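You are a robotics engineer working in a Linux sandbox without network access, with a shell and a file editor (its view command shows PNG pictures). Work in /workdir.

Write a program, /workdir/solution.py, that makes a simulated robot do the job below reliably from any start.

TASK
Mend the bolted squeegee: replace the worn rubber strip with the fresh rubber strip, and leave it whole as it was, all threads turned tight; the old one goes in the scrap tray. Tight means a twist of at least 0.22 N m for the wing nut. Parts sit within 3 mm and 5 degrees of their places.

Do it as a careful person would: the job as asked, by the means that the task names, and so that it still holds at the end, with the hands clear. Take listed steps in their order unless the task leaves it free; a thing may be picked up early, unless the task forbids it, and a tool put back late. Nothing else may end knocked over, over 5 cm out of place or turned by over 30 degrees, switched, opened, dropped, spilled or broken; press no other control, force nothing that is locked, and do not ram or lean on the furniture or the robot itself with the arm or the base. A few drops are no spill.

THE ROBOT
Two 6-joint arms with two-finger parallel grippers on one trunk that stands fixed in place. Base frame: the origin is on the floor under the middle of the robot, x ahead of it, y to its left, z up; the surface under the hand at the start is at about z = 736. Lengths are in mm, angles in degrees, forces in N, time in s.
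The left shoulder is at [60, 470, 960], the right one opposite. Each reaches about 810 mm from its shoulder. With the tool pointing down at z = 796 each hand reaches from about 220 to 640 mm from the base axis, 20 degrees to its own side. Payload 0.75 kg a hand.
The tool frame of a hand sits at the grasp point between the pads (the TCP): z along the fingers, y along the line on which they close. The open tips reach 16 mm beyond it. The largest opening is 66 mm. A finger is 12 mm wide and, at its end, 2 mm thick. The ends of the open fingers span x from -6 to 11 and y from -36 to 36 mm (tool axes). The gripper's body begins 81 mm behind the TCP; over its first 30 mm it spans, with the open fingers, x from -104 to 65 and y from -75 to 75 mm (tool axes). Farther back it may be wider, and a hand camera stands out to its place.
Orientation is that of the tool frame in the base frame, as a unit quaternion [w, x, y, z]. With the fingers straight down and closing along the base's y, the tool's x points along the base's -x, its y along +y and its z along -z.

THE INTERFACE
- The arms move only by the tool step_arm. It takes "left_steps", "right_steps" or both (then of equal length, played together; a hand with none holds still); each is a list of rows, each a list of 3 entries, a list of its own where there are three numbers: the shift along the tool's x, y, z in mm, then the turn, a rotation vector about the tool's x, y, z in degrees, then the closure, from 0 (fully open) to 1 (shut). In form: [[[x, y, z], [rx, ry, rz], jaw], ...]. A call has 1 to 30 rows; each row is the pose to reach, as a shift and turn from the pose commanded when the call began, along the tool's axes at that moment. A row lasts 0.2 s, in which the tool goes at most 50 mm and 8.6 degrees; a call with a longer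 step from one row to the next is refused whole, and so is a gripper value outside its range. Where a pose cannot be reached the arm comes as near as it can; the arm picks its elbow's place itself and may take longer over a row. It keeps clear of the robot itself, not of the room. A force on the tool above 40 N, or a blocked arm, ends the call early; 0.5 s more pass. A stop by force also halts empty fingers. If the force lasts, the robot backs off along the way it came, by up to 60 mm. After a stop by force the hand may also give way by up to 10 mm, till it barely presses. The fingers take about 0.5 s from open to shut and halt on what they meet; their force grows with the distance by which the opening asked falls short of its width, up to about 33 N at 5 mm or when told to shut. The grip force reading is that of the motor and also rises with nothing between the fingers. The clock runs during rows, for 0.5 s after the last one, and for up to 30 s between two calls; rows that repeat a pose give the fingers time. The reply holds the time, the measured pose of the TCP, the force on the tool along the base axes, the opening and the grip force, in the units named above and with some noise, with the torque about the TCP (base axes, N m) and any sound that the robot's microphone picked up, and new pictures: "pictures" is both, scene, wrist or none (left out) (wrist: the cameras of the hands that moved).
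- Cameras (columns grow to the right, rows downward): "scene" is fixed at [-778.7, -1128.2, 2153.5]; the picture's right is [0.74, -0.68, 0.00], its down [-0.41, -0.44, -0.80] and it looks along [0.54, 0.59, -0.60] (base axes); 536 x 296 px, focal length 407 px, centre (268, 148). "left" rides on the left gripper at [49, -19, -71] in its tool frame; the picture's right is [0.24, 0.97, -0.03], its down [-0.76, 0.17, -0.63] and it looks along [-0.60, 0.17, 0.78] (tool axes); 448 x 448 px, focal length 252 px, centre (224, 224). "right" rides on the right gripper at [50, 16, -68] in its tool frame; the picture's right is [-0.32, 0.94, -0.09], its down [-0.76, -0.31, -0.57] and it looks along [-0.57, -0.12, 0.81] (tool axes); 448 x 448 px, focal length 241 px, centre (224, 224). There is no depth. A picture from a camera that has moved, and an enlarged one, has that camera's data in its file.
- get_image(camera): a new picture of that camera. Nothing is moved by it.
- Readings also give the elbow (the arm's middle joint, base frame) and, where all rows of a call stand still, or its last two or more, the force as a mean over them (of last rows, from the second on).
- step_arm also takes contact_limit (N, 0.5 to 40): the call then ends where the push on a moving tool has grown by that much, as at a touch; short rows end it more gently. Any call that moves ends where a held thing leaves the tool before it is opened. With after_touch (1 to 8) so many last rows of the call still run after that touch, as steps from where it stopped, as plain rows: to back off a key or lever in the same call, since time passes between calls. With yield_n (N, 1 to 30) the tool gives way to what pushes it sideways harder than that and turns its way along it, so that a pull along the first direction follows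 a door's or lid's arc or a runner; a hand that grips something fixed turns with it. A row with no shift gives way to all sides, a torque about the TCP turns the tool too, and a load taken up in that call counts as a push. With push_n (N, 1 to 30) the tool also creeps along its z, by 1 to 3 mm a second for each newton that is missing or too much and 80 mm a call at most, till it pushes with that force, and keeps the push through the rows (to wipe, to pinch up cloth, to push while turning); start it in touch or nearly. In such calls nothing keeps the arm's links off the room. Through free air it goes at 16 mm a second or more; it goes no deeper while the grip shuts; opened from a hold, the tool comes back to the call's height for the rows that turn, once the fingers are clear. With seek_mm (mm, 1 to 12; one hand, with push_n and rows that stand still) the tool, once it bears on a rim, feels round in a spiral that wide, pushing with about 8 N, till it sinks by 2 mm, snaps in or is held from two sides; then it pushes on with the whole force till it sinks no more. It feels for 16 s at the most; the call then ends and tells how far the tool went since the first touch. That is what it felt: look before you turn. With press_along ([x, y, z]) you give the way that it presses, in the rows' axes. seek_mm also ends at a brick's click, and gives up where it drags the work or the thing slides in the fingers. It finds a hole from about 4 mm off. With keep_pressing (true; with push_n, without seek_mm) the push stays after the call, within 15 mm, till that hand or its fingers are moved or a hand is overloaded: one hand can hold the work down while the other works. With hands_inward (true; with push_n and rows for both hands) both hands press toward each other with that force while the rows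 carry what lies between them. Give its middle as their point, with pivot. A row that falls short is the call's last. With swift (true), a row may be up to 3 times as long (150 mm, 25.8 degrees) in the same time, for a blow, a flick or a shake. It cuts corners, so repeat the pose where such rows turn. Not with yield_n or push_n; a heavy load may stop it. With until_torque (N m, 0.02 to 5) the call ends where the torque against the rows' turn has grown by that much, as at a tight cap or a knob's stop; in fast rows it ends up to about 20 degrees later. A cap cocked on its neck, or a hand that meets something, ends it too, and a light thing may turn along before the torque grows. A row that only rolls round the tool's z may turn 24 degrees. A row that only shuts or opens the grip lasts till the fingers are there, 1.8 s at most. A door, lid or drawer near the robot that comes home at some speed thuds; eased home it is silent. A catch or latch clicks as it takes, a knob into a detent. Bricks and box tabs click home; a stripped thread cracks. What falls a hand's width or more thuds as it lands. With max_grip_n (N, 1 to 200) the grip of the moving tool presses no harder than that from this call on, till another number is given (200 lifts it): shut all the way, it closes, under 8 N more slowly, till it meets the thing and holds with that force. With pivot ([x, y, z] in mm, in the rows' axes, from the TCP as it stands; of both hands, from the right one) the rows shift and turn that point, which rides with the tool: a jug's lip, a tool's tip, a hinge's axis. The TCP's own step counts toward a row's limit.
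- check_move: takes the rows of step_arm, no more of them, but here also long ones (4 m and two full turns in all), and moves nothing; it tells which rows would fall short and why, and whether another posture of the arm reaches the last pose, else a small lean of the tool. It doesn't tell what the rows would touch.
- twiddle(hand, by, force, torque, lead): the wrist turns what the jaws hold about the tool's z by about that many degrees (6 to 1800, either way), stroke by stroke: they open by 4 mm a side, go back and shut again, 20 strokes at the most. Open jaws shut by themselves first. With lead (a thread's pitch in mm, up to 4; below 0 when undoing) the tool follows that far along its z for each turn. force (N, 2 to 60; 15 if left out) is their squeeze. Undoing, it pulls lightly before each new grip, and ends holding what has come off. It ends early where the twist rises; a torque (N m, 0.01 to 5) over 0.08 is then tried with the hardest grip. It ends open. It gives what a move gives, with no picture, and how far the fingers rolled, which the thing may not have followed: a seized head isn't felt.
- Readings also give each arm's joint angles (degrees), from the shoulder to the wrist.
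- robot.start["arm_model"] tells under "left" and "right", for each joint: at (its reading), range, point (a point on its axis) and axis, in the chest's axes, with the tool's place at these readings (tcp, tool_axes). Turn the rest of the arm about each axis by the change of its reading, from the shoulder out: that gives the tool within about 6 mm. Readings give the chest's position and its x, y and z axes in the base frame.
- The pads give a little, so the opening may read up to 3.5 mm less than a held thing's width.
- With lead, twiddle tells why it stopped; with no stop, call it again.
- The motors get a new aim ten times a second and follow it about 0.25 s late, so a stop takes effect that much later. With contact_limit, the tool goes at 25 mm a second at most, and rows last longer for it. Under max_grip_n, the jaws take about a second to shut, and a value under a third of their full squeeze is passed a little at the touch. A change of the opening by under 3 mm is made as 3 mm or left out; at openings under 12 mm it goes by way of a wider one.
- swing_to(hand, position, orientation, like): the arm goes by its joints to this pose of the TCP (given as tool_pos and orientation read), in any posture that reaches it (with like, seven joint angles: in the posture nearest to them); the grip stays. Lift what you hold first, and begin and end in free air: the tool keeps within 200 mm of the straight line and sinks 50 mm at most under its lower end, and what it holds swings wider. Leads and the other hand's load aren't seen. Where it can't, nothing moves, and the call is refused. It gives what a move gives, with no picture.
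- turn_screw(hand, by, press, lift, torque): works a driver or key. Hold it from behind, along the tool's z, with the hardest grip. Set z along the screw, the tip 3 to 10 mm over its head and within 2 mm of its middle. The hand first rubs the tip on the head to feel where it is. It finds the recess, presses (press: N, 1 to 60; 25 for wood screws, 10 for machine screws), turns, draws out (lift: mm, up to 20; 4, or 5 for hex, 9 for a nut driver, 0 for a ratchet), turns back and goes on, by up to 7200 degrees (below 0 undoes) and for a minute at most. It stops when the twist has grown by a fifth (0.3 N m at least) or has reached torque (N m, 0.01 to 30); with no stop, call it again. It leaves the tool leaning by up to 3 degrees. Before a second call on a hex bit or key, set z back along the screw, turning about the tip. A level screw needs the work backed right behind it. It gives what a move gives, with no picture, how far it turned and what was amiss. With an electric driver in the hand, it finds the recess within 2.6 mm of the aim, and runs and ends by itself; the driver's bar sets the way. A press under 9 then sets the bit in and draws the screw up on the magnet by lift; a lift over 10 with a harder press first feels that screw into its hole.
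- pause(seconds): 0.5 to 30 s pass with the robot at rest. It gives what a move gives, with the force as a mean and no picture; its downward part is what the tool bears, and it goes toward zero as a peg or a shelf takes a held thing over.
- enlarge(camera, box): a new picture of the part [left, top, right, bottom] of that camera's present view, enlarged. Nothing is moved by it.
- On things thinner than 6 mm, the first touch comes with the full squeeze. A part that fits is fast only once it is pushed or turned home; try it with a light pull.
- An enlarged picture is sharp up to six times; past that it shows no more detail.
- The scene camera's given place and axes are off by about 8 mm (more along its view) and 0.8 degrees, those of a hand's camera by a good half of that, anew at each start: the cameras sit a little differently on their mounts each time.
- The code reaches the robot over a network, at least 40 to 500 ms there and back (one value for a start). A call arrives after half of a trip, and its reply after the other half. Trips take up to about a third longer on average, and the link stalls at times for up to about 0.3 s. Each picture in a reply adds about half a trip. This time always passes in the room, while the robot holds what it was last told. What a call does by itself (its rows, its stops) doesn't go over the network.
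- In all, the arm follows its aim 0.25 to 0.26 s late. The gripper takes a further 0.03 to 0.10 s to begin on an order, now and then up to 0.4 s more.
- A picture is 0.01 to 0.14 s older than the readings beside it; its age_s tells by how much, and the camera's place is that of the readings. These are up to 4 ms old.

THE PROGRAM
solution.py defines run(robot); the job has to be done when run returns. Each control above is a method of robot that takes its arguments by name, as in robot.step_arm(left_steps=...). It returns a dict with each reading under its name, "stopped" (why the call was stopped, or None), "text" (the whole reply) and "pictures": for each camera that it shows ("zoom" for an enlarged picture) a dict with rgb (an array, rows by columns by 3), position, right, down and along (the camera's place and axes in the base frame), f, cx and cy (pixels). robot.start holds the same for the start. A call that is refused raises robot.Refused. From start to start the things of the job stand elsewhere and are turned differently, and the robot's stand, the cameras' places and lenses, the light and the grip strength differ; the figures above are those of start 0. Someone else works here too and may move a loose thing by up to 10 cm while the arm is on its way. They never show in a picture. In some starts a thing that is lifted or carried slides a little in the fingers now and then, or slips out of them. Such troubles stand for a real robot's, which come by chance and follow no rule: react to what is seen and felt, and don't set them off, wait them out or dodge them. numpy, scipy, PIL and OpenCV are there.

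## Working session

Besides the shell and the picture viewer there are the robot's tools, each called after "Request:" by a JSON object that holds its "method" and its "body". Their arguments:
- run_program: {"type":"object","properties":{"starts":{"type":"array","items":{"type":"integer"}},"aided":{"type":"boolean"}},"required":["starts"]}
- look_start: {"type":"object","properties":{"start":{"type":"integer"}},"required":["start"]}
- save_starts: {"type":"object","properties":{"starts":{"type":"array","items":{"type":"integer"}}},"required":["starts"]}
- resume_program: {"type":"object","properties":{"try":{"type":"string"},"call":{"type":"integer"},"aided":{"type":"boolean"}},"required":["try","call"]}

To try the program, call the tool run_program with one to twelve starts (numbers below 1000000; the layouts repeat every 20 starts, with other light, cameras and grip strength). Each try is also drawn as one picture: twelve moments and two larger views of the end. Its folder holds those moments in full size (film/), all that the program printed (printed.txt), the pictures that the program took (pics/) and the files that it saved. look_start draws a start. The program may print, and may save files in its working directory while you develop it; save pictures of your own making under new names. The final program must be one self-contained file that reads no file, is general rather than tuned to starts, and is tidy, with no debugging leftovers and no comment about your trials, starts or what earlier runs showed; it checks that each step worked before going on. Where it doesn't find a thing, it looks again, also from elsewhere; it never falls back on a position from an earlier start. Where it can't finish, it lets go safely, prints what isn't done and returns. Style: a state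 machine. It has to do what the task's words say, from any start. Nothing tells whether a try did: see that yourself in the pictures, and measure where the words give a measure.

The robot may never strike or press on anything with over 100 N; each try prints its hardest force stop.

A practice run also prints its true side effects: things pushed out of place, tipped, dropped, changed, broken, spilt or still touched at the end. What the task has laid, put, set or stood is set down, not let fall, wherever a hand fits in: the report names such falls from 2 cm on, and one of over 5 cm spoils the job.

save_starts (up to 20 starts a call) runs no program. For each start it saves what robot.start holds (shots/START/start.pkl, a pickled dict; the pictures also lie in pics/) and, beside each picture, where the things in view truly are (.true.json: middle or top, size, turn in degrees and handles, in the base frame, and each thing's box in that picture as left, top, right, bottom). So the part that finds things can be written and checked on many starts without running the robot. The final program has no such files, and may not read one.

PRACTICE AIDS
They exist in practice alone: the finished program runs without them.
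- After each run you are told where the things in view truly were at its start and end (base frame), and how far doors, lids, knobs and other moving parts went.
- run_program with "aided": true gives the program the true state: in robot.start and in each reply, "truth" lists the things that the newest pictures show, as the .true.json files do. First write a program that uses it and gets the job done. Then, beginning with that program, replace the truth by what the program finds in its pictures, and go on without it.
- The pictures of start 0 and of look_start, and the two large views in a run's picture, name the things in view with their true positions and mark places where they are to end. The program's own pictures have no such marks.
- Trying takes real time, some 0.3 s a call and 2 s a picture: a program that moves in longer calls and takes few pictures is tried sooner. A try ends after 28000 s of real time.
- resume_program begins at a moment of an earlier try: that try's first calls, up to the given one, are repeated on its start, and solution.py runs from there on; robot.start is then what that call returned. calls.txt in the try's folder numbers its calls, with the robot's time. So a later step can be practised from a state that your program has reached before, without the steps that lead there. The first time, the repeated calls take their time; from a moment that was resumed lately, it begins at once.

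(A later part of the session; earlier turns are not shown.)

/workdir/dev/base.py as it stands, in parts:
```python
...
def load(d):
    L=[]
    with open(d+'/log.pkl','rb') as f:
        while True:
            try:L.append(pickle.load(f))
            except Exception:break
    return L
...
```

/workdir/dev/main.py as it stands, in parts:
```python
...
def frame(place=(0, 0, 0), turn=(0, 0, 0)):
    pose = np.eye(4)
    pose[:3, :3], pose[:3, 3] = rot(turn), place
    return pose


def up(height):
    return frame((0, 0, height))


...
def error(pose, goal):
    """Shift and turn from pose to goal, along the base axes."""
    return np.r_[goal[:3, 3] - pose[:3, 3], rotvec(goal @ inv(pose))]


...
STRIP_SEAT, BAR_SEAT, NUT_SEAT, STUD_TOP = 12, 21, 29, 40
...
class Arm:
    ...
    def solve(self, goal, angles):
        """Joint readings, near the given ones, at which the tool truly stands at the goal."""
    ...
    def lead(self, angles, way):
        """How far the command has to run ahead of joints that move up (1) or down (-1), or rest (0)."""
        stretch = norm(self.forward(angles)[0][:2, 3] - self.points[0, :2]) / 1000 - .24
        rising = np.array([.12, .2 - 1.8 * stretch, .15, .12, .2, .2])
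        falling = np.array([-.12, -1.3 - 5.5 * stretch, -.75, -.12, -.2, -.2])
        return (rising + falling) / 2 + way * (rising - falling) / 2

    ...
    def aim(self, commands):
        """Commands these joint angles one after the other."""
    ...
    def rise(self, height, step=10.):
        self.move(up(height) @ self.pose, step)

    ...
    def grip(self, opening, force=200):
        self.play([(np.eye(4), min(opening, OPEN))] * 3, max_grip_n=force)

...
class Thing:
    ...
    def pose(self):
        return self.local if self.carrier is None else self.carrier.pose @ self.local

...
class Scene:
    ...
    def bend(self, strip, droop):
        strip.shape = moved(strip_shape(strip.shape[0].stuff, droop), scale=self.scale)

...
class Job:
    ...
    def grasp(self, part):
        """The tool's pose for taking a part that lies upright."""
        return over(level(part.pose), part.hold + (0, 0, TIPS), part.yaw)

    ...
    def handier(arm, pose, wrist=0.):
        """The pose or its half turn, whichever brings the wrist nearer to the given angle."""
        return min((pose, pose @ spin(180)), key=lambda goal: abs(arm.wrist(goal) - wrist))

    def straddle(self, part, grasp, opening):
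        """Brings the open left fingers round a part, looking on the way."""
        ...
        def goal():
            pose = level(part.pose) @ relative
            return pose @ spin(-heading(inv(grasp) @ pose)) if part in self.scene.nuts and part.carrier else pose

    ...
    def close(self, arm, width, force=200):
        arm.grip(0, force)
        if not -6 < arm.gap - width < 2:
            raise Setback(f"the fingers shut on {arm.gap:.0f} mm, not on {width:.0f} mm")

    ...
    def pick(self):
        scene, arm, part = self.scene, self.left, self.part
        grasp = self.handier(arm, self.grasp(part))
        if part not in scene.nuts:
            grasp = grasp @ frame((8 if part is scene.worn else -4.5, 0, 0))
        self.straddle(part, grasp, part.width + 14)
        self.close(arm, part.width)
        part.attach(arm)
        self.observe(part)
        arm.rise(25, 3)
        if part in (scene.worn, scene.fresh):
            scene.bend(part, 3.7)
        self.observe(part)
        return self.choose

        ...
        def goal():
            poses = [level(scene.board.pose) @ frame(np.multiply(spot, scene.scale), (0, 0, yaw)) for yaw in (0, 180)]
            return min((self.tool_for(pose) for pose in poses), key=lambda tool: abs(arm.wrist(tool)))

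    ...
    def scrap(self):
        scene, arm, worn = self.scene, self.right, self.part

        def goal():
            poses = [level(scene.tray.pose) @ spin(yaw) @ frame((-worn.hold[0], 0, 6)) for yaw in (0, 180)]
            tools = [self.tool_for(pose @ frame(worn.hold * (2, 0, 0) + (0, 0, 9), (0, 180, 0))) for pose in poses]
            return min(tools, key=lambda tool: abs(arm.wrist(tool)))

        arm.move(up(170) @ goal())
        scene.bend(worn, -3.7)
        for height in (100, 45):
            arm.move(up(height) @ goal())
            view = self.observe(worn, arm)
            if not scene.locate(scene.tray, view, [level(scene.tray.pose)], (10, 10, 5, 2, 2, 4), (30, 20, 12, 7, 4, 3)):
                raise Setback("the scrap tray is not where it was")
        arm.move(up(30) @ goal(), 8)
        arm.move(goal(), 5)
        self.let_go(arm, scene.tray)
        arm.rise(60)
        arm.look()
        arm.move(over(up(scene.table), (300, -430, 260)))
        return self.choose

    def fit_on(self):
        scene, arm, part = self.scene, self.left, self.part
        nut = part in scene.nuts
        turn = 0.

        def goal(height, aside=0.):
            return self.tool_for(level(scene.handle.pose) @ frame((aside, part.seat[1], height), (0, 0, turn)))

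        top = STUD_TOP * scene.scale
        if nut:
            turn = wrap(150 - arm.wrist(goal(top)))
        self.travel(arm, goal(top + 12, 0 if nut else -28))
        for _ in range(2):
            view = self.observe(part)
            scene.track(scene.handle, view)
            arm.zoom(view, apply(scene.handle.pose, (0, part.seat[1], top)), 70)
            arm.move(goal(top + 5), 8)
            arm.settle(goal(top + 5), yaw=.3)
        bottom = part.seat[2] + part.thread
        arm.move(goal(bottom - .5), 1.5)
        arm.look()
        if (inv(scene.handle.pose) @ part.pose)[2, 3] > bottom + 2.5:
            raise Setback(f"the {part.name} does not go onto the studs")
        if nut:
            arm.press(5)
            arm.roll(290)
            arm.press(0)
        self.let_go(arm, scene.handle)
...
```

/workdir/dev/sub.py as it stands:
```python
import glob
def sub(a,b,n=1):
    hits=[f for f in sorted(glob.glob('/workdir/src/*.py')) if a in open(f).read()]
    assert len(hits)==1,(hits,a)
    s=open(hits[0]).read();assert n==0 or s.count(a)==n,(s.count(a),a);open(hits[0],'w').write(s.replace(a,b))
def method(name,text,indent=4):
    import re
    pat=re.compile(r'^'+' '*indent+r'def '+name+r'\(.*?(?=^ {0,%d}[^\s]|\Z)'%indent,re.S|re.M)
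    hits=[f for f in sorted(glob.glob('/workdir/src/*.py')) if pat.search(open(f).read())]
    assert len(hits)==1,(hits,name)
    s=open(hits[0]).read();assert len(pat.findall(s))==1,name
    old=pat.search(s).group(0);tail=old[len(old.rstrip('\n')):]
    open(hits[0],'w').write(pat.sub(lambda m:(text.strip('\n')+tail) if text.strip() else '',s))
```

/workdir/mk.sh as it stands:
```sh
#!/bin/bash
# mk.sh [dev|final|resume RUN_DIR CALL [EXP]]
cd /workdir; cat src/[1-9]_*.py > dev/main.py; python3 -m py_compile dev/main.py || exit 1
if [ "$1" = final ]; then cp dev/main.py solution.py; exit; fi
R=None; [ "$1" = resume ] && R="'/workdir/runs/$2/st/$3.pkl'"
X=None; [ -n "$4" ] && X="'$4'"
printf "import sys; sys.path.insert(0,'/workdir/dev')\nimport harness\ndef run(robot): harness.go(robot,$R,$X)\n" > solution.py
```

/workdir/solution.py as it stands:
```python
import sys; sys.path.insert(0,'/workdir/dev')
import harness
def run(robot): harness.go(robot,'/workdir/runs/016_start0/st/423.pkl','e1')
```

View /workdir/pics/m.png

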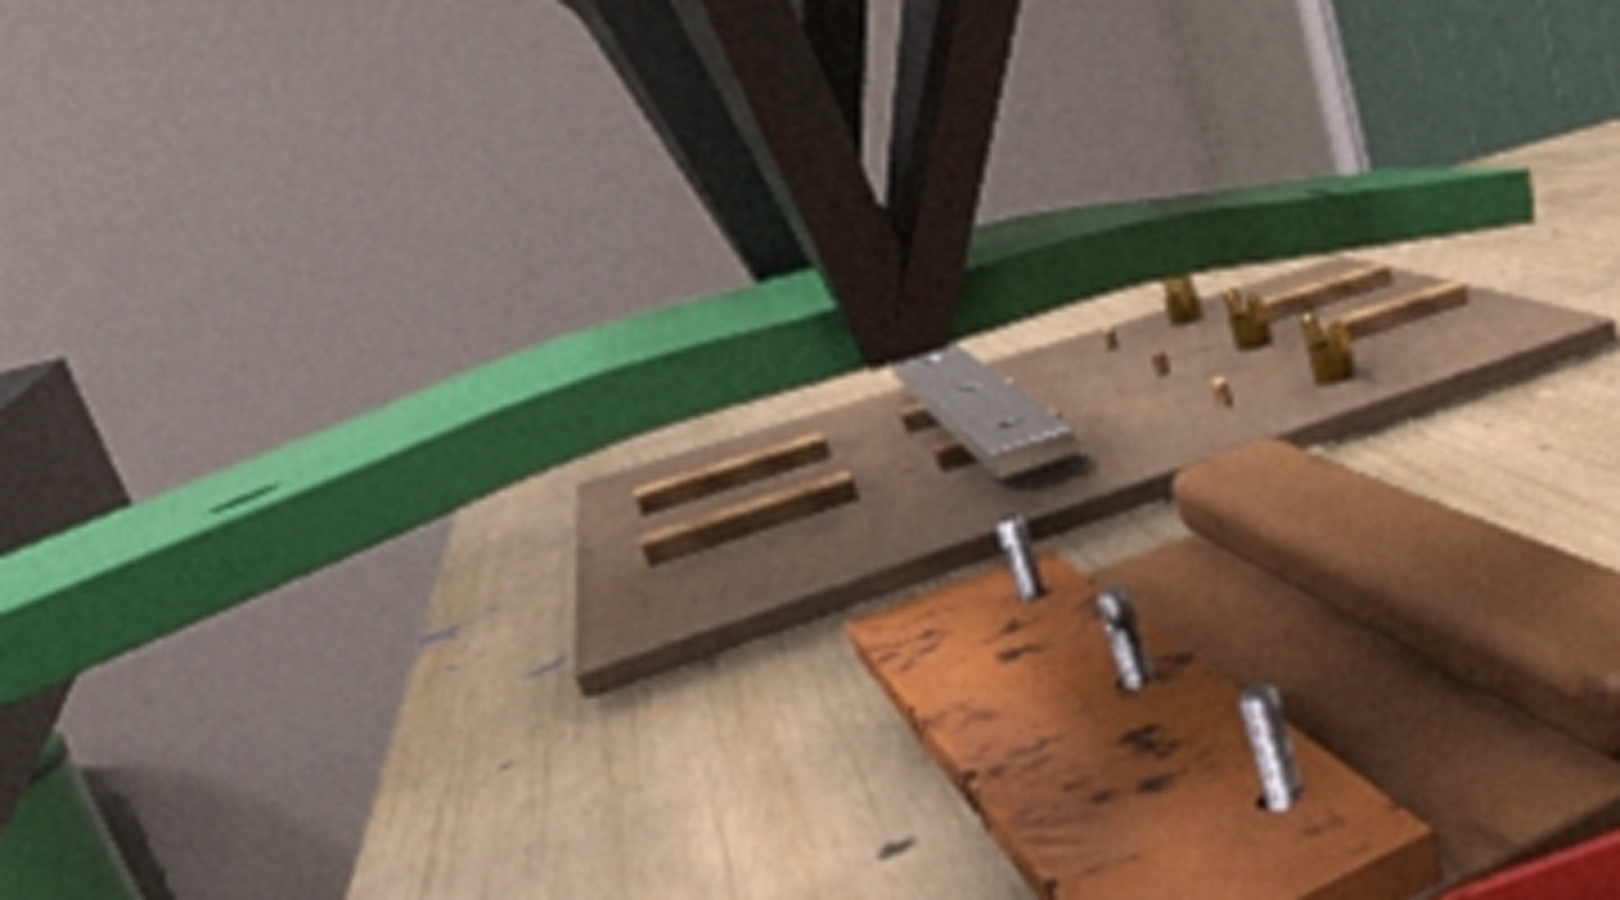

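```bash
cd /workdir && cat > dev/e2.py <<'E'
from main import *
def tr(R,side='left'):
    o=R.r.get_image(camera=side);d={x['name'][:2]:x for x in o['truth']}
    print('   ',*[(k,d[k]['centre'],d[k]['yaw'],d[k]['tilt'],d[k]['foot_top_z']) for k in('bo','wo') if k in d])
    return d['bo']['tilt']
def wig(L,goal,step,amp,period=4):
    path=L.path(goal,step)
    ways=np.clip(np.diff(path,axis=0)*(len(path)-1)/.15,-1,1)
    cm=[a+L.lead(a,w)+np.r_[0,0,0,0,0,amp*np.sin(2*np.pi*(k+1)/period)] for k,(a,w) in enumerate(zip(path[1:],ways))]
    L.aim(cm+[path[-1]+L.lead(path[-1],ways[-1])])
def go(j,R):
    s,L=j.scene,j.left
    j.part=w=s.worn
    for y,amp,step,tl in ((0,2.,1.,0),(0,2.,.4,0),(0,0,1.,0),(35,2.,.5,3.5),(35,0,1.,3.5)):
        print('TRIAL',y,amp,step,tl)
        g=j.handier(L,j.grasp(w))@frame((-4.5+y*s.scale,0,0))
        j.straddle(w,g,w.width+14);j.close(L,w.width);T0=L.pose
        for h in (8,16,24):
            wig(L,up(h)@T0@up(13)@frame(turn=(0,-tl,0))@up(-13),step,amp)
            print(h,error(T0,L.pose))
            if tr(R)>3: break
        wig(L,T0,1.,2.);tr(R)
        L.grip(62);L.rise(30)
E
./mk.sh resume 016_start0 423 e2
```

```text
(no output)
```

Request:
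{"method": "resume_program", "body": {"try": "016_start0", "call": 423, "aided": true}}

```text
start 0: the program ran to its end; ended at 806 s after 107 calls; force stops 0; side effects: none; picture: runs/018_start0/film.png
truly, at the start (base frame, mm): bolted squeegee middle [403.0, 166.0, 756.0], turned -98.0 degrees; fresh rubber strip middle [338.0, 451.0, 758.0], turned -96.0 degrees; clamp bar middle [373.0, 170.0, 761.0], turned -97.0 degrees; wing nut middle [382.0, 241.0, 776.0], turned -98.0 degrees; wing nut middle [373.0, 170.0, 777.0], turned -23.0 degrees; wing nut middle [364.0, 100.0, 777.0], turned -13.0 degrees; worn rubber strip middle [361.0, 172.0, 753.0], turned -97.0 degrees; scrap top [362.0, -98.0, 740.0], turned -108.0 degrees; scrap tray middle [362.0, -98.0, 750.0], turned -108.0 degrees; squeegee parts board middle [445.0, 440.0, 746.0], turned -96.0 degrees; leaflet middle [701.0, 69.0, 869.0], turned -96.0 degrees
truly, at the end (base frame, mm): bolted squeegee middle [389.0, 155.0, 756.0], turned -92.0 degrees; fresh rubber strip middle [338.0, 451.0, 758.0], turned -96.0 degrees; clamp bar middle [415.0, 444.0, 759.0], turned 84.0 degrees; worn rubber strip middle [347.0, 156.0, 753.0], turned -92.0 degrees; scrap top [362.0, -98.0, 740.0], turned -108.0 degrees; squeegee parts board middle [445.0, 440.0, 746.0], turned -96.0 degrees; scrap tray middle [362.0, -98.0, 750.0], turned -108.0 degrees; leaflet middle [701.0, 69.0, 869.0], turned -96.0 degrees
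510 l move [350.7 189.9 794.4] err [ 0.3 -0.8  0.  -0.   0.2  0. ] q5 -50
```

```bash
cd /workdir && grep -v "true\|move" runs/018_start0/out.txt | cut -c1-200
```

```text
TRIAL 0 2.0 1.0 0
428   SEE squeegee 0.95  [364.6 158.3 734.9] h -2.5 d [-0.5  0.8  0.4 -0.1 -0.1  0. ] 
431   SEE squeegee 0.93  [364.4 158.2 734.9] h -2.5 d [-0.2 -0.1 -0.  -0.1 -0.1  0. ] 
433 l settle 2 [-0.2 -0.4  1.  -0.2  0.1  0.2]
434 l grip 0 48.8
8 [-0.4 -0.1  7.2  0.1  0.   0.7]
    ('bo', [391.0, 154.0, 756.0], -92.0, 0, [736.0, 777.0]) ('wo', [348.0, 156.0, 756.0], -92.0, 1, [748.0, 765.0])
16 [-1.   0.8 13.1  0.3  0.2  0.5]
    ('bo', [391.0, 155.0, 757.0], -92.0, 1, [736.0, 778.0]) ('wo', [348.0, 157.0, 761.0], -92.0, 0, [751.0, 770.0])
24 [-0.9  0.8 21.5  0.1  0.2 -0.6]
    ('bo', [390.0, 154.0, 759.0], -94.0, 4, [736.0, 783.0]) ('wo', [348.0, 156.0, 767.0], -93.0, 0, [756.0, 778.0])
    ('bo', [391.0, 155.0, 756.0], -93.0, 0, [736.0, 777.0]) ('wo', [348.0, 156.0, 753.0], -92.0, 1, [748.0, 758.0])
440 l grip 62 61.8
TRIAL 0 2.0 0.4 0
443   SEE squeegee 0.95  [364.2 158.  734.9] h -2.0 d [-0.3 -0.2 -0.   0.2  0.2  0.5] 
446   SEE squeegee 0.92  [364.3 158.8 735. ] h -2.0 d [ 0.2  0.9  0.1  0.  -0.1 -0. ] 
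451 l settle 5 [-0.4 -0.5  0.4 -0.4  0.8 -0. ]
452 l grip 0 48.8
8 [-0.8  0.5  7.8  0.2  0.1  0.4]
    ('bo', [391.0, 154.0, 756.0], -92.0, 0, [736.0, 777.0]) ('wo', [348.0, 156.0, 757.0], -92.0, 1, [748.0, 766.0])
16 [-0.3 -0.8 15.7 -0.1  0.2  0.5]
    ('bo', [391.0, 154.0, 756.0], -91.0, 0, [736.0, 777.0]) ('wo', [348.0, 155.0, 764.0], -92.0, 1, [755.0, 773.0])
24 [-0.6  0.2 21.7  0.2 -0.   0.4]
    ('bo', [390.0, 155.0, 760.0], -92.0, 4, [736.0, 784.0]) ('wo', [348.0, 156.0, 770.0], -92.0, 1, [760.0, 780.0])
    ('bo', [390.0, 155.0, 756.0], -92.0, 0, [736.0, 777.0]) ('wo', [347.0, 156.0, 753.0], -92.0, 1, [748.0, 758.0])
461 l grip 62 61.8
TRIAL 0 0 1.0 0
464   SEE squeegee 0.96  [363.1 158.5 735. ] h -1.6 d [-1.2 -0.4 -0.1  0.2  0.2  0.3] 
467   SEE squeegee 0.92  [363.4 159.2 735.1] h -1.6 d [ 0.3  0.7  0.1  0.  -0.1  0.1] 
469 l settle 2 [-0.1 -0.2  0.  -0.3  0.2 -0.1]
470 l grip 0 48.8
8 [-0.9  0.6  7.1  0.2  0.2  0. ]
    ('bo', [390.0, 155.0, 756.0], -92.0, 0, [736.0, 777.0]) ('wo', [347.0, 157.0, 757.0], -92.0, 1, [748.0, 766.0])
16 [ 0.2 -0.4 14.2  0.1  0.2  0.2]
    ('bo', [391.0, 154.0, 758.0], -92.0, 2, [736.0, 781.0]) ('wo', [348.0, 156.0, 762.0], -92.0, 1, [753.0, 772.0])
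24 [-0.9  0.8 20.4  0.6  0.3  0.1]
    ('bo', [389.0, 155.0, 761.0], -92.0, 5, [736.0, 785.0]) ('wo', [347.0, 157.0, 768.0], -92.0, 1, [757.0, 778.0])
    ('bo', [389.0, 156.0, 756.0], -92.0, 0, [736.0, 777.0]) ('wo', [346.0, 157.0, 753.0], -92.0, 1, [748.0, 758.0])
476 l grip 62 61.8
TRIAL 35 2.0 0.5 3.5
481   SEE squeegee 0.91  [362.7 159.7 735. ] h -1.6 d [-0.7  0.5 -0.1  0.   0.2 -0. ] 
484   SEE squeegee 0.91  [362.4 159.3 734.9] h -1.6 d [-0.3 -0.4 -0.1  0.   0.1  0. ] 
486 l settle 2 [-0.4  0.1  0.4  0.1  0.1  0.1]
487 l grip 0 48.5
8 [-1.1  1.1  6.9 -3.5  0.1  0.2]
    ('bo', [389.0, 156.0, 756.0], -92.0, 0, [736.0, 777.0]) ('wo', [346.0, 157.0, 757.0], -92.0, 4, [748.0, 766.0])
16 [ 0.2  0.6 15.3 -3.4 -0.  -0.7]
    ('bo', [390.0, 155.0, 757.0], -92.0, 0, [736.0, 777.0]) ('wo', [347.0, 157.0, 762.0], -92.0, 9, [750.0, 774.0])
24 [-0.5  0.8 23.1 -3.6  0.2  0.6]
    ('bo', [389.0, 156.0, 761.0], -91.0, 6, [736.0, 786.0]) ('wo', [347.0, 157.0, 769.0], -91.0, 9, [757.0, 781.0])
    ('bo', [388.0, 155.0, 756.0], -92.0, 0, [736.0, 777.0]) ('wo', [346.0, 157.0, 753.0], -92.0, 2, [748.0, 758.0])
493 l grip 62 62.5
TRIAL 35 0 1.0 3.5
496   SEE squeegee 0.92  [361.8 159.2 735.1] h -2.0 d [-0.6 -0.1  0.2 -0.   0.2 -0.4] 
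499   SEE squeegee 0.94  [361.9 158.9 734.8] h -1.9 d [ 0.1 -0.3 -0.3  0.1  0.1  0.1] 
502 l settle 3 [-0.5 -0.3  0.9  0.5 -0.1  0.1]
503 l grip 0 48.5
8 [-0.2  0.8  7.9 -3.4  0.1  0.1]
    ('bo', [389.0, 155.0, 756.0], -92.0, 0, [736.0, 777.0]) ('wo', [347.0, 157.0, 757.0], -92.0, 4, [748.0, 766.0])
16 [-1.1  1.1 14.  -3.2  0.3  0.1]
    ('bo', [388.0, 156.0, 757.0], -92.0, 1, [736.0, 778.0]) ('wo', [346.0, 158.0, 761.0], -92.0, 8, [749.0, 772.0])
24 [ 0.7  0.4 24.2 -3.4  0.1 -0. ]
    ('bo', [389.0, 156.0, 760.0], -92.0, 4, [736.0, 784.0]) ('wo', [347.0, 157.0, 769.0], -92.0, 11, [756.0, 782.0])
    ('bo', [389.0, 155.0, 756.0], -92.0, 0, [736.0, 777.0]) ('wo', [346.0, 156.0, 753.0], -92.0, 1, [748.0, 758.0])
509 l grip 62 62.2
END cpu 2.022771459
```

```bash
cd /workdir && cat > dev/e2.py <<'E'
from main import *
def tr(R,side='left'):
    o=R.r.get_image(camera=side);d={x['name'][:2]:x for x in o['truth']}
    print('   ',*[(k,d[k]['centre'],d[k]['yaw'],d[k]['tilt'],d[k]['foot_top_z']) for k in('bo','wo') if k in d])
    return d['bo']['tilt']
def wig(L,goal,step,amp,period=4):
    path=L.path(goal,step)
    ways=np.clip(np.diff(path,axis=0)*(len(path)-1)/.15,-1,1)
    a6=np.array(amp,float);dq=np.linalg.solve(L.rates,np.r_[L.pose[:3,:3]@a6[:3],L.pose[:3,:3]@a6[3:]])
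    cm=[a+L.lead(a,w)+dq*np.cos(2*np.pi*(k+1)/period) for k,(a,w) in enumerate(zip(path[1:],ways))]
    L.aim(cm+[path[-1]+L.lead(path[-1],ways[-1])])
def go(j,R):
    s,L=j.scene,j.left
    j.part=w=s.worn
    for amp,step,per in (((0,0,0,0,0,3),.12,4),((0,0,0,0,0,4),.25,2),((0,0,0,0,0,4),.5,2),((3,0,0,0,0,0),.25,2),((0,3,0,0,0,0),.25,2),((0,0,0,0,0,8),.25,4)):
        print('TRIAL',amp,step,per)
        g=j.handier(L,j.grasp(w))@frame((-4.5,0,0))
        j.straddle(w,g,w.width+14);j.close(L,w.width);T0=L.pose
        for h in (12,20,27):
            wig(L,up(h)@T0,step,amp,per)
            print(h,error(T0,L.pose),end='')
            if tr(R)>3: break
        wig(L,T0,1.,(0,0,0,0,0,2));tr(R)
        L.grip(62);L.rise(30)
E
./mk.sh resume 016_start0 423 e2
```

```text
(no output)
```

Request:
{"method": "resume_program", "body": {"try": "016_start0", "call": 423, "aided": true}}

```text
start 0: the program ran to its end; ended at 930 s after 139 calls; force stops 0; side effects: the hand isn't clear of sq handle; picture: runs/019_start0/film.png
truly, at the start (base frame, mm): bolted squeegee middle [403.0, 166.0, 756.0], turned -98.0 degrees; fresh rubber strip middle [338.0, 451.0, 758.0], turned -96.0 degrees; clamp bar middle [373.0, 170.0, 761.0], turned -97.0 degrees; wing nut middle [382.0, 241.0, 776.0], turned -98.0 degrees; wing nut middle [373.0, 170.0, 777.0], turned -23.0 degrees; wing nut middle [364.0, 100.0, 777.0], turned -13.0 degrees; worn rubber strip middle [361.0, 172.0, 753.0], turned -97.0 degrees; scrap top [362.0, -98.0, 740.0], turned -108.0 degrees; scrap tray middle [362.0, -98.0, 750.0], turned -108.0 degrees; squeegee parts board middle [445.0, 440.0, 746.0], turned -96.0 degrees; leaflet middle [701.0, 69.0, 869.0], turned -96.0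 degrees
truly, at the end (base frame, mm): bolted squeegee middle [384.0, 156.0, 756.0], turned -90.0 degrees; fresh rubber strip middle [338.0, 451.0, 758.0], turned -96.0 degrees; clamp bar middle [415.0, 444.0, 759.0], turned 84.0 degrees; worn rubber strip middle [342.0, 157.0, 753.0], turned -91.0 degrees; scrap top [362.0, -98.0, 740.0], turned -108.0 degrees; scrap tray middle [362.0, -98.0, 750.0], turned -108.0 degrees; squeegee parts board middle [445.0, 440.0, 746.0], turned -96.0 degrees; leaflet middle [701.0, 69.0, 869.0], turned -96.0 degrees
540 l move [345.8 156.  794.5] err [ 0.3  0.2  0.4  0.1  0.  -0. ] q5 -44
```

```bash
cd /workdir && grep -v "true\|move\|SEE\|settle\|grip" runs/019_start0/out.txt | cut -c1-200
```

```text
TRIAL (0, 0, 0, 0, 0, 3) 0.12 4
12 [-0.7 -0.4 12.1  0.   0.1 -0.9]    ('bo', [391.0, 152.0, 756.0], -94.0, 0, [736.0, 777.0]) ('wo', [348.0, 155.0, 761.0], -93.0, 0, [751.0, 770.0])
20 [ 0.3  0.5 20.   0.1 -0.1  0.9]    ('bo', [391.0, 155.0, 756.0], -92.0, 0, [736.0, 777.0]) ('wo', [349.0, 156.0, 768.0], -92.0, 1, [759.0, 778.0])
27 [-0.2 -0.2 27.9  0.  -0.   0.6]    ('bo', [391.0, 153.0, 756.0], -92.0, 0, [736.0, 777.0]) ('wo', [349.0, 155.0, 776.0], -92.0, 1, [766.0, 785.0])
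    ('bo', [390.0, 155.0, 756.0], -92.0, 0, [736.0, 777.0]) ('wo', [348.0, 156.0, 753.0], -93.0, 1, [748.0, 758.0])
TRIAL (0, 0, 0, 0, 0, 4) 0.25 2
12 [-0.4 -0.3 12.5  0.  -0.   0.4]    ('bo', [390.0, 154.0, 756.0], -92.0, 0, [736.0, 777.0]) ('wo', [348.0, 156.0, 761.0], -92.0, 0, [752.0, 770.0])
20 [-0.4 -0.7 19.7 -0.1 -0.1 -0.6]    ('bo', [390.0, 153.0, 756.0], -93.0, 0, [736.0, 777.0]) ('wo', [348.0, 155.0, 768.0], -93.0, 0, [759.0, 777.0])
27 [ 0.3 -1.1 27.5 -0.1 -0.1 -0.3]    ('bo', [391.0, 153.0, 756.0], -93.0, 0, [736.0, 777.0]) ('wo', [348.0, 155.0, 776.0], -93.0, 0, [767.0, 785.0])
    ('bo', [389.0, 155.0, 756.0], -92.0, 0, [736.0, 777.0]) ('wo', [347.0, 158.0, 753.0], -92.0, 0, [748.0, 758.0])
TRIAL (0, 0, 0, 0, 0, 4) 0.5 2
12 [-0.4  0.4 11.7  0.1  0.   0.5]    ('bo', [389.0, 157.0, 756.0], -91.0, 0, [736.0, 777.0]) ('wo', [346.0, 158.0, 760.0], -92.0, 0, [750.0, 769.0])
20 [-0.5 -0.9 20.4 -0.1 -0.   0.9]    ('bo', [389.0, 155.0, 756.0], -92.0, 0, [736.0, 777.0]) ('wo', [346.0, 156.0, 769.0], -92.0, 0, [759.0, 778.0])
27 [-0.  -0.1 26.4  0.  -0.  -0.9]    ('bo', [390.0, 155.0, 756.0], -93.0, 0, [736.0, 777.0]) ('wo', [347.0, 157.0, 775.0], -93.0, 0, [765.0, 784.0])
    ('bo', [388.0, 157.0, 756.0], -92.0, 0, [736.0, 777.0]) ('wo', [345.0, 158.0, 753.0], -92.0, 1, [748.0, 758.0])
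TRIAL (3, 0, 0, 0, 0, 0) 0.25 2
12 [-0.6 -0.1 11.1  0.2  0.3  0.2]    ('bo', [387.0, 156.0, 756.0], -92.0, 0, [736.0, 777.0]) ('wo', [344.0, 158.0, 759.0], -92.0, 1, [750.0, 769.0])
20 [-2.1  2.9 16.6  0.5  0.3  0. ]    ('bo', [385.0, 159.0, 759.0], -92.0, 4, [736.0, 783.0]) ('wo', [343.0, 161.0, 765.0], -92.0, 1, [755.0, 775.0])
    ('bo', [387.0, 157.0, 756.0], -92.0, 0, [736.0, 777.0]) ('wo', [345.0, 157.0, 753.0], -91.0, 0, [748.0, 758.0])
TRIAL (0, 3, 0, 0, 0, 0) 0.25 2
12 [ 0.5 -2.3 11.7 -0.1 -0.2  0.3]    ('bo', [387.0, 154.0, 757.0], -91.0, 1, [736.0, 778.0]) ('wo', [344.0, 155.0, 760.0], -91.0, 0, [751.0, 769.0])
20 [-2.3  2.2 16.7  0.1  0.1  0.2]    ('bo', [384.0, 158.0, 759.0], -91.0, 4, [736.0, 783.0]) ('wo', [342.0, 159.0, 765.0], -91.0, 0, [755.0, 774.0])
    ('bo', [386.0, 156.0, 756.0], -91.0, 0, [736.0, 777.0]) ('wo', [344.0, 156.0, 753.0], -91.0, 0, [748.0, 757.0])
TRIAL (0, 0, 0, 0, 0, 8) 0.25 4
12 [-0.3 -0.8 12.7 -0.1 -0.1 -1.1]    ('bo', [386.0, 154.0, 756.0], -92.0, 0, [736.0, 777.0]) ('wo', [344.0, 156.0, 761.0], -92.0, 1, [752.0, 771.0])
20 [ 0.1 -0.1 18.8 -0.  -0.   1.4]    ('bo', [387.0, 158.0, 756.0], -89.0, 0, [736.0, 777.0]) ('wo', [344.0, 157.0, 768.0], -89.0, 1, [758.0, 777.0])
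27 [-0.3 -1.3 27.1 -0.  -0.2 -1.3]    ('bo', [387.0, 154.0, 756.0], -93.0, 0, [736.0, 777.0]) ('wo', [344.0, 155.0, 776.0], -92.0, 1, [766.0, 785.0])
    ('bo', [384.0, 156.0, 756.0], -90.0, 0, [736.0, 777.0]) ('wo', [342.0, 157.0, 753.0], -91.0, 1, [748.0, 758.0])
END cpu 2.470509096
```

```bash
cd /workdir && python3 - <<'E'
import json,numpy as np
for s in range(20):
    t={x['name']:x for x in json.load(open(f'shots/{s}/pics/000_scene.true.json'))['things']}
    for c in('left','right'):
        for x in json.load(open(f'shots/{s}/pics/000_{c}.true.json'))['things']: t.setdefault(x['name'],x)
    tr=t['scrap tray'];b=t.get('clamp bar',t.get('bolted squeegee'));c=np.array(tr['centre'][:2]);a=np.radians(tr['yaw']);u=np.array([np.cos(a),np.sin(a)]);u*=np.sign(u[1])
    bd=t.get('squeegee parts board')
    print(s,'tray',c,tr['yaw'],tr['size'],'dL %.0f'%np.linalg.norm(c-(60,470)),'wrist45 %.0f'%np.linalg.norm(c+153*u-(60,470)),'bar',b['centre'][:2],b['yaw'],b['size'][0],'dR %.0f'%np.linalg.norm(np.array(b['centre'][:2])-(60,-470)),'board',bd and (bd['centre'][:2],bd['yaw']),[k for k in t if k not in('scrap','scrap tray','clamp bar','bolted squeegee','wing nut','leaflet','squeegee parts board','fresh rubber strip','worn rubber strip')])
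E
```

```text
0 tray [362. -98.] -108.0 [234.0, 98.0, 28.0] dL 643 wrist45 548 bar [373.0, 170.0] -97.0 203.0 dR 712 board ([445.0, 440.0], -96.0) []
1 tray [ 469. -267.] -84.0 [236.0, 93.0, 30.0] dL 843 wrist45 705 bar [405.0, 53.0] -126.0 210.0 dR 627 board ([505.0, 328.0], -94.0) []
2 tray [ 429. -253.] -100.0 [247.0, 94.0, 30.0] dL 812 wrist45 696 bar [406.0, 74.0] -97.0 203.0 dR 645 board ([500.0, 338.0], -94.0) []
3 tray [ 445. -141.] -99.0 [247.0, 93.0, 30.0] dL 722 wrist45 615 bar [350.0, 115.0] -67.0 188.0 dR 653 board ([463.0, 429.0], -88.0) []
4 tray [ 459. -194.] -106.0 [233.0, 93.0, 29.0] dL 775 wrist45 680 bar [352.0, 143.0] -84.0 189.0 dR 679 board ([516.0, 381.0], -93.0) []
5 tray [415. -68.] -83.0 [234.0, 94.0, 29.0] dL 645 wrist45 512 bar [352.0, 198.0] -73.0 197.0 dR 729 board ([396.0, 462.0], -85.0) []
6 tray [ 443. -277.] -105.0 [240.0, 100.0, 29.0] dL 839 wrist45 733 bar [394.0, 116.0] -143.0 186.0 dR 675 board ([502.0, 327.0], -93.0) []
7 tray [ 507. -186.] -90.0 [245.0, 94.0, 29.0] dL 794 wrist45 673 bar [319.0, 112.0] -101.0 209.0 dR 637 board ([474.0, 426.0], -92.0) []
8 tray [ 437. -241.] -112.0 [234.0, 97.0, 30.0] dL 805 wrist45 716 bar [383.0, 50.0] -123.0 189.0 dR 612 board ([495.0, 339.0], -95.0) []
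9 tray [ 464. -153.] -80.0 [250.0, 92.0, 28.0] dL 743 wrist45 605 bar [333.0, 124.0] -86.0 198.0 dR 654 board ([381.0, 446.0], -84.0) []
10 tray [ 456. -145.] -58.0 [233.0, 93.0, 28.0] dL 731 wrist45 578 bar [366.0, 117.0] -117.0 206.0 dR 662 board ([426.0, 389.0], -83.0) []
11 tray [ 505. -180.] -86.0 [237.0, 96.0, 29.0] dL 788 wrist45 660 bar [381.0, 90.0] -69.0 190.0 dR 645 board ([521.0, 403.0], -92.0) []
12 tray [ 460. -130.] -99.0 [246.0, 98.0, 30.0] dL 721 wrist45 617 bar [398.0, 163.0] -89.0 208.0 dR 718 board ([501.0, 484.0], -92.0) []
13 tray [ 528. -178.] -95.0 [249.0, 93.0, 30.0] dL 799 wrist45 691 bar [427.0, 74.0] -68.0 208.0 dR 656 board ([524.0, 413.0], -86.0) []
14 tray [352. -89.] -89.0 [245.0, 100.0, 28.0] dL 631 wrist45 499 bar [324.0, 175.0] -82.0 188.0 dR 697 board ([335.0, 472.0], -84.0) []
15 tray [ 519. -139.] -83.0 [237.0, 100.0, 29.0] dL 763 wrist45 635 bar [360.0, 153.0] -82.0 190.0 dR 691 board ([435.0, 455.0], -86.0) []
16 tray [445. -63.] -68.0 [244.0, 98.0, 29.0] dL 658 wrist45 510 bar [317.0, 252.0] -65.0 215.0 dR 766 board ([434.0, 551.0], -85.0) []
17 tray [ 392. -184.] -109.0 [244.0, 96.0, 29.0] dL 733 wrist45 637 bar [316.0, 93.0] -72.0 207.0 dR 618 board ([412.0, 392.0], -89.0) []
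18 tray [ 469. -168.] -94.0 [250.0, 100.0, 30.0] dL 758 wrist45 642 bar [414.0, 123.0] -115.0 202.0 dR 691 board ([490.0, 419.0], -88.0) []
19 tray [463. -79.] -108.0 [239.0, 94.0, 29.0] dL 681 wrist45 605 bar [371.0, 288.0] -117.0 213.0 dR 819 board ([456.0, 531.0], -99.0) []
```

```bash
cd /workdir && python3 - <<'E'
import sys; sys.path.insert(0,'dev')
from sub import *
method('move','''
    def move(self, goal, step=25., wiggle=0.):
        """Goes straight to the goal. A wiggle of the wrist, in degrees, keeps a part from binding on the studs."""
        path = self.path(goal, step)
        ways = np.clip(np.diff(path, axis=0) * (len(path) - 1) / .15, -1, 1)
        commands = [angles + self.lead(angles, way) for angles, way in zip(path[1:], ways)]
        self.aim([angles + (0, 0, 0, 0, 0, wiggle * (-1) ** k) for k, angles in enumerate(commands)] + commands[-1:])
''')
method('rise','''
    def rise(self, height, step=10., wiggle=0.):
        self.move(up(height) @ self.pose, step, wiggle)
''')
sub('''        arm.rise(25, 3)
        if part in (scene.worn, scene.fresh):
            scene.bend(part, 3.7)
''','''        if part is scene.worn:
            arm.rise(38, .3, 4)
        else:
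            arm.rise(25, 3)
        if part in (scene.worn, scene.fresh):
            scene.bend(part, 7.7)
''')
sub("scene.bend(worn, -3.7)","scene.bend(worn, -7.7)")
sub('''        top = STUD_TOP * scene.scale
''','''        top = STUD_TOP * scene.scale + (6 if part is scene.fresh else 0)
''')
sub("arm.move(goal(bottom - .5), 1.5)","arm.move(goal(bottom - .5), .8, 1.5)")
E
./mk.sh resume 016_start0 423
```

```text
(no output)
```

Request:
{"method": "resume_program", "body": {"try": "016_start0", "call": 423, "aided": true}}

```text
start 0: the program ran to its end; ended at 895 s after 153 calls; force stops 0; side effects: sq scrap was pushed out of place; the hand isn't clear of sq nut0; picture: runs/020_start0/film.png
truly, at the start (base frame, mm): bolted squeegee middle [403.0, 166.0, 756.0], turned -98.0 degrees; fresh rubber strip middle [338.0, 451.0, 758.0], turned -96.0 degrees; clamp bar middle [373.0, 170.0, 761.0], turned -97.0 degrees; wing nut middle [382.0, 241.0, 776.0], turned -98.0 degrees; wing nut middle [373.0, 170.0, 777.0], turned -23.0 degrees; wing nut middle [364.0, 100.0, 777.0], turned -13.0 degrees; worn rubber strip middle [361.0, 172.0, 753.0], turned -97.0 degrees; scrap top [362.0, -98.0, 740.0], turned -108.0 degrees; scrap tray middle [362.0, -98.0, 750.0], turned -108.0 degrees; squeegee parts board middle [445.0, 440.0, 746.0], turned -96.0 degrees; leaflet middle [701.0, 69.0, 869.0], turned -96.0 degrees
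truly, at the end (base frame, mm): bolted squeegee middle [390.0, 154.0, 756.0], turned -92.0 degrees; fresh rubber strip middle [348.0, 156.0, 753.0], turned -92.0 degrees; clamp bar middle [360.0, 156.0, 761.0], turned -92.0 degrees; wing nut middle [363.0, 227.0, 782.0], turned 93.0 degrees; worn rubber strip middle [341.0, -121.0, 757.0], turned 19.0 degrees; scrap top [355.0, -119.0, 740.0], turned -152.0 degrees; squeegee parts board middle [445.0, 440.0, 746.0], turned -96.0 degrees; scrap tray middle [355.0, -119.0, 750.0], turned -152.0 degrees; leaflet middle [701.0, 69.0, 869.0], turned -96.0 degrees
SB 576 fit_on: the wing nut is not where it was
main.Setback: the wing nut is not where it was
```

```bash
cd /workdir && tail -n +12 runs/020_start0/out.txt | cut -c1-170 | head -120
```

```text
433 l grip 0 48.5
434     true fr[338, 451, 758]/-96/0 cl[415, 444, 759]/84/0 wo[348, 156, 753]/-93/1
434   SEE worn strip 0.90  [364.5 158.6 747.4] h -2.4 d [ 0.   0.1  0.1  0.1 -1.1  0. ] loc [-8.1 12.6 17.4]
441 l move [352.2 167.2 802.9] err [-0.   0.4 -0.6 -0.   0.1 -0.3] q5 -47
442     true fr[338, 451, 758]/-96/0 cl[415, 444, 759]/84/0 wo[349, 156, 785]/-92/2
442   SEE worn strip 0.72  [364.8 157.9 785.3] h -2.1 d [ 0.2 -0.2 -0.7  1.3 -0.6  0.1] loc [-8.4 12.8 18.2]
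442 === STATE hand_over worn strip
443 r move [ 400.  -180.   974.9] err [ 0.8  0.2  1.9  0.3 -0.  -0.2] q5 36
444     true fr[338, 451, 758]/-96/0 cl[415, 444, 759]/84/0 wo[349, 156, 785]/-92/2
444   SEE scrap tray 0.83  [350.7 -77.8 731.9] h 162.9 d [ 2.7 -1.8 -3.   0.7  0.5  2.9] 
445     true fr[338, 451, 758]/-96/0 cl[415, 444, 759]/84/0 wo[349, 156, 785]/-92/2
447 camera True [ 51.2  12.9 -67.7]
448 r move [ 300.  -330.   994.9] err [ 0.6 -0.6  0.1 -0.2 -0.2 -0.2] q5 30
449 l move [352.3 166.7 849.9] err [ 0.1  0.1  0.8 -0.1 -0.1  0. ] q5 -47
450 l move [364.5 120.  924.9] err [ 2.4  0.   3.6 -0.3 -0.3 -0.1] q5 -44
451 l move [364.5 120.  924.9] err [ 0.3  0.   2.6 -0.1 -0.1  0.2] q5 -67
452 l move [364.5   0.  924.9] err [ 1.  -0.5  0.8 -0.3 -0.2 -0.1] q5 -62
453     true fr[338, 451, 758]/-96/0 cl[415, 444, 759]/84/0 wo[367, -17, 924]/-1/88
453   SEE worn strip 0.85  [371.5 -18.  911.2] h 98.7 d [-0.4 -0.4  0.1 -0.3  0.1  0.9] loc [-8.  12.7 18.5]
454 r move [ 389.4 -146.3  919.1] err [-0.9  0.5  0.8  0.3  1.5 -0.2] q5 -65
455 r move [389.8 -96.3 920.8] err [-1.   0.1  0.1  0.2  3.   0.1] q5 -65
456     true fr[338, 451, 758]/-96/0 cl[415, 444, 759]/84/0 wi[522, 513, 758]/-96/0 wi[515, 433, 758]/-96/0 wi[506, 350, 758]/84/0 wo[367, -17, 924]/-1/88
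456   SEE worn strip 0.90  [385.1 -21.3 917.4] h 76.2 d [13.6 -3.3  6.2  0.5 -0.8 -2.6] loc [-21.5   6.5  21.8]
457 r move [402.  -55.6 928.4] err [-0.8 -1.6 -0.8  0.3  4.6  0.2] q5 -66
458     true fr[338, 451, 758]/-96/0 cl[415, 444, 759]/84/0 wi[506, 350, 758]/84/0 wo[367, -17, 924]/-1/88
458   SEE worn strip 0.89  [382.7 -20.9 916.6] h 78.2 d [-2.4  0.4 -0.7  0.6 -0.  -0.5] loc [-19.1   7.3  21.4]
459 r move [399.9 -45.5 927.8] err [-0.5 -0.7 -1.2  0.7  9.1  0.4] q5 -71
460 r move [400.8 -30.6 928.6] err [ 0.1  0.1 -0.1  1.5 18.3  0.9] q5 -80
461 r settle 1 [ 0.6 -0.3  1.2  0.7  0.  -0.2]
462 r grip 0 48.5
463 l grip 66 65.9
464 l move [364.  119.9 924.4] err [ 1.1 -1.1 -1.6 -0.1  0.3  0.2] q5 -66
465 l move [330.  300.  954.9] err [ 0.6 -0.7  2.5 -0.   0.1 -0.1] q5 31
465 === STATE scrap worn strip
467 r move [344.9 -95.2 924.6] err [  0.4   0.4   0.9   1.9  -1.  150.9] q5 -50
468 r move [356.6 -60.4 854.6] err [ -0.5  -1.1   0.1   0.5  -0.1 -58.2] q5 -76
469     true fr[338, 451, 758]/-96/0 cl[415, 444, 759]/84/0 wi[515, 433, 758]/-96/0 wo[374, -77, 841]/131/176
469   SEE worn strip 0.81  [378.5 -64.5 848.2] h 40.7 d [ 0.4  1.   1.4  0.8  3.7 -0.5] loc [ 17.9 -12.6   6.5]
469   SEE scrap tray 0.74  [357.  -92.4 731.4] h 160.7 d [  6.3 -14.6  -0.5   0.    0.2  -2.2] 
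470 r move [ 351.9 -109.7  796.3] err [   0.6   -0.1    1.3   -3.6    8.3 -119.5] q5 35
471     true fr[338, 451, 758]/-96/0 cl[415, 444, 759]/84/0 wo[332, -116, 777]/11/175
471   SEE worn strip 0.81  [ 336.7 -124.8  787.9] h -79.5 d [ 0.7  0.2  0.  -0.3  0.2  0. ] loc [ 17.2 -12.6   6.5]
471   SEE scrap tray 0.84  [363.  -94.5 732.9] h 161.0 d [ 6.  -2.1  1.5  0.7 -0.3  0.2] 
472 r move [ 358.1 -111.2  782.9] err [ -1.2  -0.3   0.2   3.4  -7.6 120.8] q5 -85
473 r move [ 358.1 -111.2  752.9] err [  -1.6   -1.5   -4.9   -3.     8.2 -119. ] q5 35
474 r grip 58 57.7
475 r move [ 359.4 -109.3  817.9] err [-0.   0.9  0.2  0.2 -0.  -0. ] q5 37
476     true fr[338, 451, 758]/-96/0 cl[415, 444, 759]/84/0 wo[341, -121, 757]/19/176
477 r move [ 300.  -430.   994.9] err [ -0.9   0.    1.    0.1   0.1 -19. ] q5 -10
477 === STATE pick fresh strip
478 l move [340.6 459.3 849.9] err [ 0.8 -0.1  0.8 -0.  -0.2  0.1] q5 85
479 l move [340.6 459.3 803.5] err [ 1.2 -1.1  1.4  0.2 -0.1  0. ] q5 84
480     true fr[338, 451, 758]/-96/0 cl[415, 444, 759]/84/0 wo[341, -121, 757]/19/176
480   SEE fresh strip 0.91  [352.3 452.8 754.6] h -5.7 d [-0.  -0.8 -0.3  0.  -0.1  0.1] 
481 l move [340.6 458.5 793.2] err [-0.3 -1.2  1.1 -0.1  0.1  0.1] q5 85
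482 l move [340.6 458.5 773.2] err [ 0.1 -0.3  1.4 -0.1  0.  -0.1] q5 85
483     true fr[338, 451, 758]/-96/0 cl[415, 444, 759]/84/0 wo[341, -121, 757]/19/176
483   SEE fresh strip 0.97  [352.1 452.7 754.7] h -5.7 d [-0.2 -0.1  0.1 -0.  -0.1 -0. ] 
485 l settle 2 [-0.1 -0.3 -0.6  0.1  0.1 -0.2]
486 l grip 0 48.5
487     true fr[338, 451, 758]/-96/0 cl[415, 444, 759]/84/0 wo[341, -121, 757]/19/176
487   SEE fresh strip 0.96  [352.1 452.9 754.6] h -5.6 d [-0.   0.2 -0.2 -0.7 -0.3  0.1] loc [  4.9 -12.   19.4]
488 l move [340.5 459.  798.9] err [-0.3 -0.6  1.2 -0.2  0.1 -0.1] q5 85
489     true fr[339, 452, 779]/-96/1 cl[415, 444, 759]/84/0 wo[341, -121, 757]/19/176
489   SEE fresh strip 0.96  [352.4 453.5 778.6] h -5.5 d [ 0.  -0.1  0.2  0.4 -0.2  0. ] loc [  5.  -12.   19.1]
489 === STATE fit_on fresh strip
490 l move [340.9 459.6 849.9] err [ 0.5 -0.6  1.8 -0.2  0.  -0.2] q5 86
491 l move [324.9 165.1 849.9] err [ 0.6 -0.   3.6  0.1 -0.2  0.1] q5 135
492 l move [324.9 165.1 813.1] err [ 0.1  0.2  2.1 -0.2  0.  -0.1] q5 135
493     true fr[321, 159, 793]/-93/1 cl[415, 444, 759]/84/0 wo[341, -121, 757]/19/176
493   SEE fresh strip 0.92  [336.3 159.7 791.7] h -2.4 d [-0.1  0.2 -0.   0.2  0.1 -0.1] loc [  4.8 -11.9  19.1]
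493   SEE squeegee 0.00 FAIL [364.5 158.5 735.1] h -2.4 d [ 0.  0.  0.  0.  0. -0.] 
495 l move [352.9 163.7 806.1] err [ 1.8  0.1  1.5 -0.1 -0.1 -0.2] q5 132
499 l settle 4 [ 0.3 -0.2  0.8 -0.2  0.4  0.1]
500     true fr[349, 158, 787]/-93/0 cl[415, 444, 759]/84/0 wo[341, -121, 757]/19/176
500   SEE fresh strip 0.96  [364.4 158.6 786.2] h -2.5 d [ 0.  -0.1  0.1  0.  -0.1  0. ] loc [  5. -12.  19.]
500   SEE squeegee 0.79  [364.3 157.  734.3] h -2.3 d [-0.2 -1.5 -0.8 -0.1  0.   0.2] 
502 l move [352.7 162.4 805.2] err [ 0.4 -0.6  2.  -0.3  0.1  0.2] q5 132
503 l settle 1 [-0.4  0.1  0.6 -0.   0.4 -0.3]
506 l move [352.7 162.4 765.2] err [ 0.6 -1.1 -1.1  0.2 -0.1 -0.2] q5 132
507     true fr[348, 157, 753]/-92/0 cl[415, 444, 759]/84/0 wo[341, -121, 757]/19/176
508 l grip 58 58.5
509 l move [352.1 163.5 796.3] err [-0.3  0.3  1.8 -0.1  0.1 -0.1] q5 132
510     true fr[348, 157, 753]/-92/0 cl[415, 444, 759]/84/0 wo[341, -121, 757]/19/176
510   SEE squeegee 0.92  [364.  157.8 733.1] h -2.3 d [-0.2  0.8 -1.2 -0.1  0.5 -0. ] 
510 === STATE pick clamp bar
511 l move [352.3 163.1 849.9] err [-0.3  0.1  0.6 -0.   0.1 -0. ] q5 133
512 l move [416.5 451.4 849.9] err [ 0.7  1.   2.7 -0.  -0.1 -0.2] q5 86
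513 l move [416.5 451.4 802.6] err [ 0.3 -1.4  2.   0.  -0.2  0. ] q5 85
514     true fr[348, 157, 753]/-92/0 cl[415, 444, 759]/84/0 wi[515, 433, 758]/-96/0 wo[341, -121, 757]/19/176
514   SEE clamp bar 0.96  [416.3 446.7 754.5] h 173.9 d [ 0.2 -0.2  0.2 -0.1  0.  -0. ] 
515 l move [416.7 451.2 792.7] err [ 0.2 -1.3  0.8  0.1 -0.1  0. ] q5 85
516 l move [416.7 451.2 772.7] err [ 0.2 -0.3  1.7 -0.1  0.   0.1] q5 86
517     true fr[348, 157, 753]/-92/0 cl[415, 444, 759]/84/0 wo[341, -121, 757]/19/176
517   SEE clamp bar 0.97  [415.9 446.9 754. ] h 173.9 d [-0.4  0.2 -0.6  0.  -0.  -0.1] 
520 l settle 3 [-0.4  0.1 -0.3 -0.   0.1  0.2]
521 l grip 0 24.1
522     true fr[348, 157, 753]/-92/0 cl[415, 444, 759]/84/0 wi[522, 513, 758]/-96/0 wo[341, -121, 757]/19/176
522   SEE clamp bar 0.93  [415.9 447.1 754. ] h 173.9 d [ 0.   0.2  0.1 -0.3 -0.1  0. ] loc [ 4.4  0.5 18.4]
523 l move [416.8 451.4 797.5] err [ 1.2 -0.1  1.6  0.  -0.1 -0.1] q5 85
524     true fr[348, 157, 753]/-92/0 cl[414, 444, 783]/84/0 wi[515, 433, 758]/-96/0 wo[341, -121, 757]/19/176
524   SEE clamp bar 0.93  [414.7 447.1 777.5] h 174.0 d [ 0.  -0.1  0.1 -0.1  0.  -0. ] loc [ 4.5  0.4 18.4]
524 === STATE fit_on clamp bar
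525 l move [415.6 451.5 849.9] err [ 1.7 -0.2  1.1 -0.  -0.2 -0. ] q5 85
527 l move [335.4 154.6 849.9] err [ 1.5 -0.9  3.2 -0.2 -0.4 -0. ] q5 -45
528 l move [335.4 154.6 804.2] err [ 1.9 -2.3  1.3 -0.2 -0.4  0.2] q5 -46
529     true fr[348, 157, 753]/-92/0 cl[330, 158, 790]/-93/1 wo[341, -121, 757]/19/176
529   SEE clamp bar 0.79  [334.1 160.7 784.3] h -2.6 d [-0.  -0.5 -0.2 -0.3  0.5 -0.2] loc [ 4.   0.5 18.6]
529   SEE squeegee 0.91  [365.2 157.4 733.5] h -2.4 d [ 1.2 -0.4  0.4 -0.1  0.1 -0.1] 
531 l move [364.4 153.5 797.8] err [ 0.9 -1.5  2.6 -0.2 -0.4  0.1] q5 -48
532 l settle 1 [-0.3 -0.1  0.8  0.3  0.   0.1]
533     true fr[348, 157, 753]/-92/0 cl[361, 155, 784]/-92/0 wo[341, -121, 757]/19/176
533   SEE clamp bar 0.85  [365.4 157.6 778.6] h -2.3 d [-0.1  0.2  0.2  0.4 -0.1  0.2] loc [ 4.2  0.4 18.4]
533   SEE squeegee 0.91  [364.7 156.9 733.4] h -2.3 d [-0.5 -0.6 -0.1  0.   0.   0.1] 
535 l move [364.  152.9 797.5] err [ 0.  -0.1  0.4  0.  -0.  -0.2] q5 -48
537 l move [364.  152.9 772.7] err [ 1.4 -2.1 -1.4 -0.4 -0.1 -0.1] q5 -47
538     true fr[348, 157, 753]/-92/0 cl[359, 156, 761]/-92/0 wo[341, -121, 757]/19/176
539 l grip 34 34.0
540 l move [362.3 155.5 804.1] err [ 0.9 -0.4 -0.7  0.1 -0.1  0. ] q5 -48
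541     true fr[348, 157, 753]/-92/0 cl[359, 156, 761]/-92/0 wo[341, -121, 757]/19/176
```

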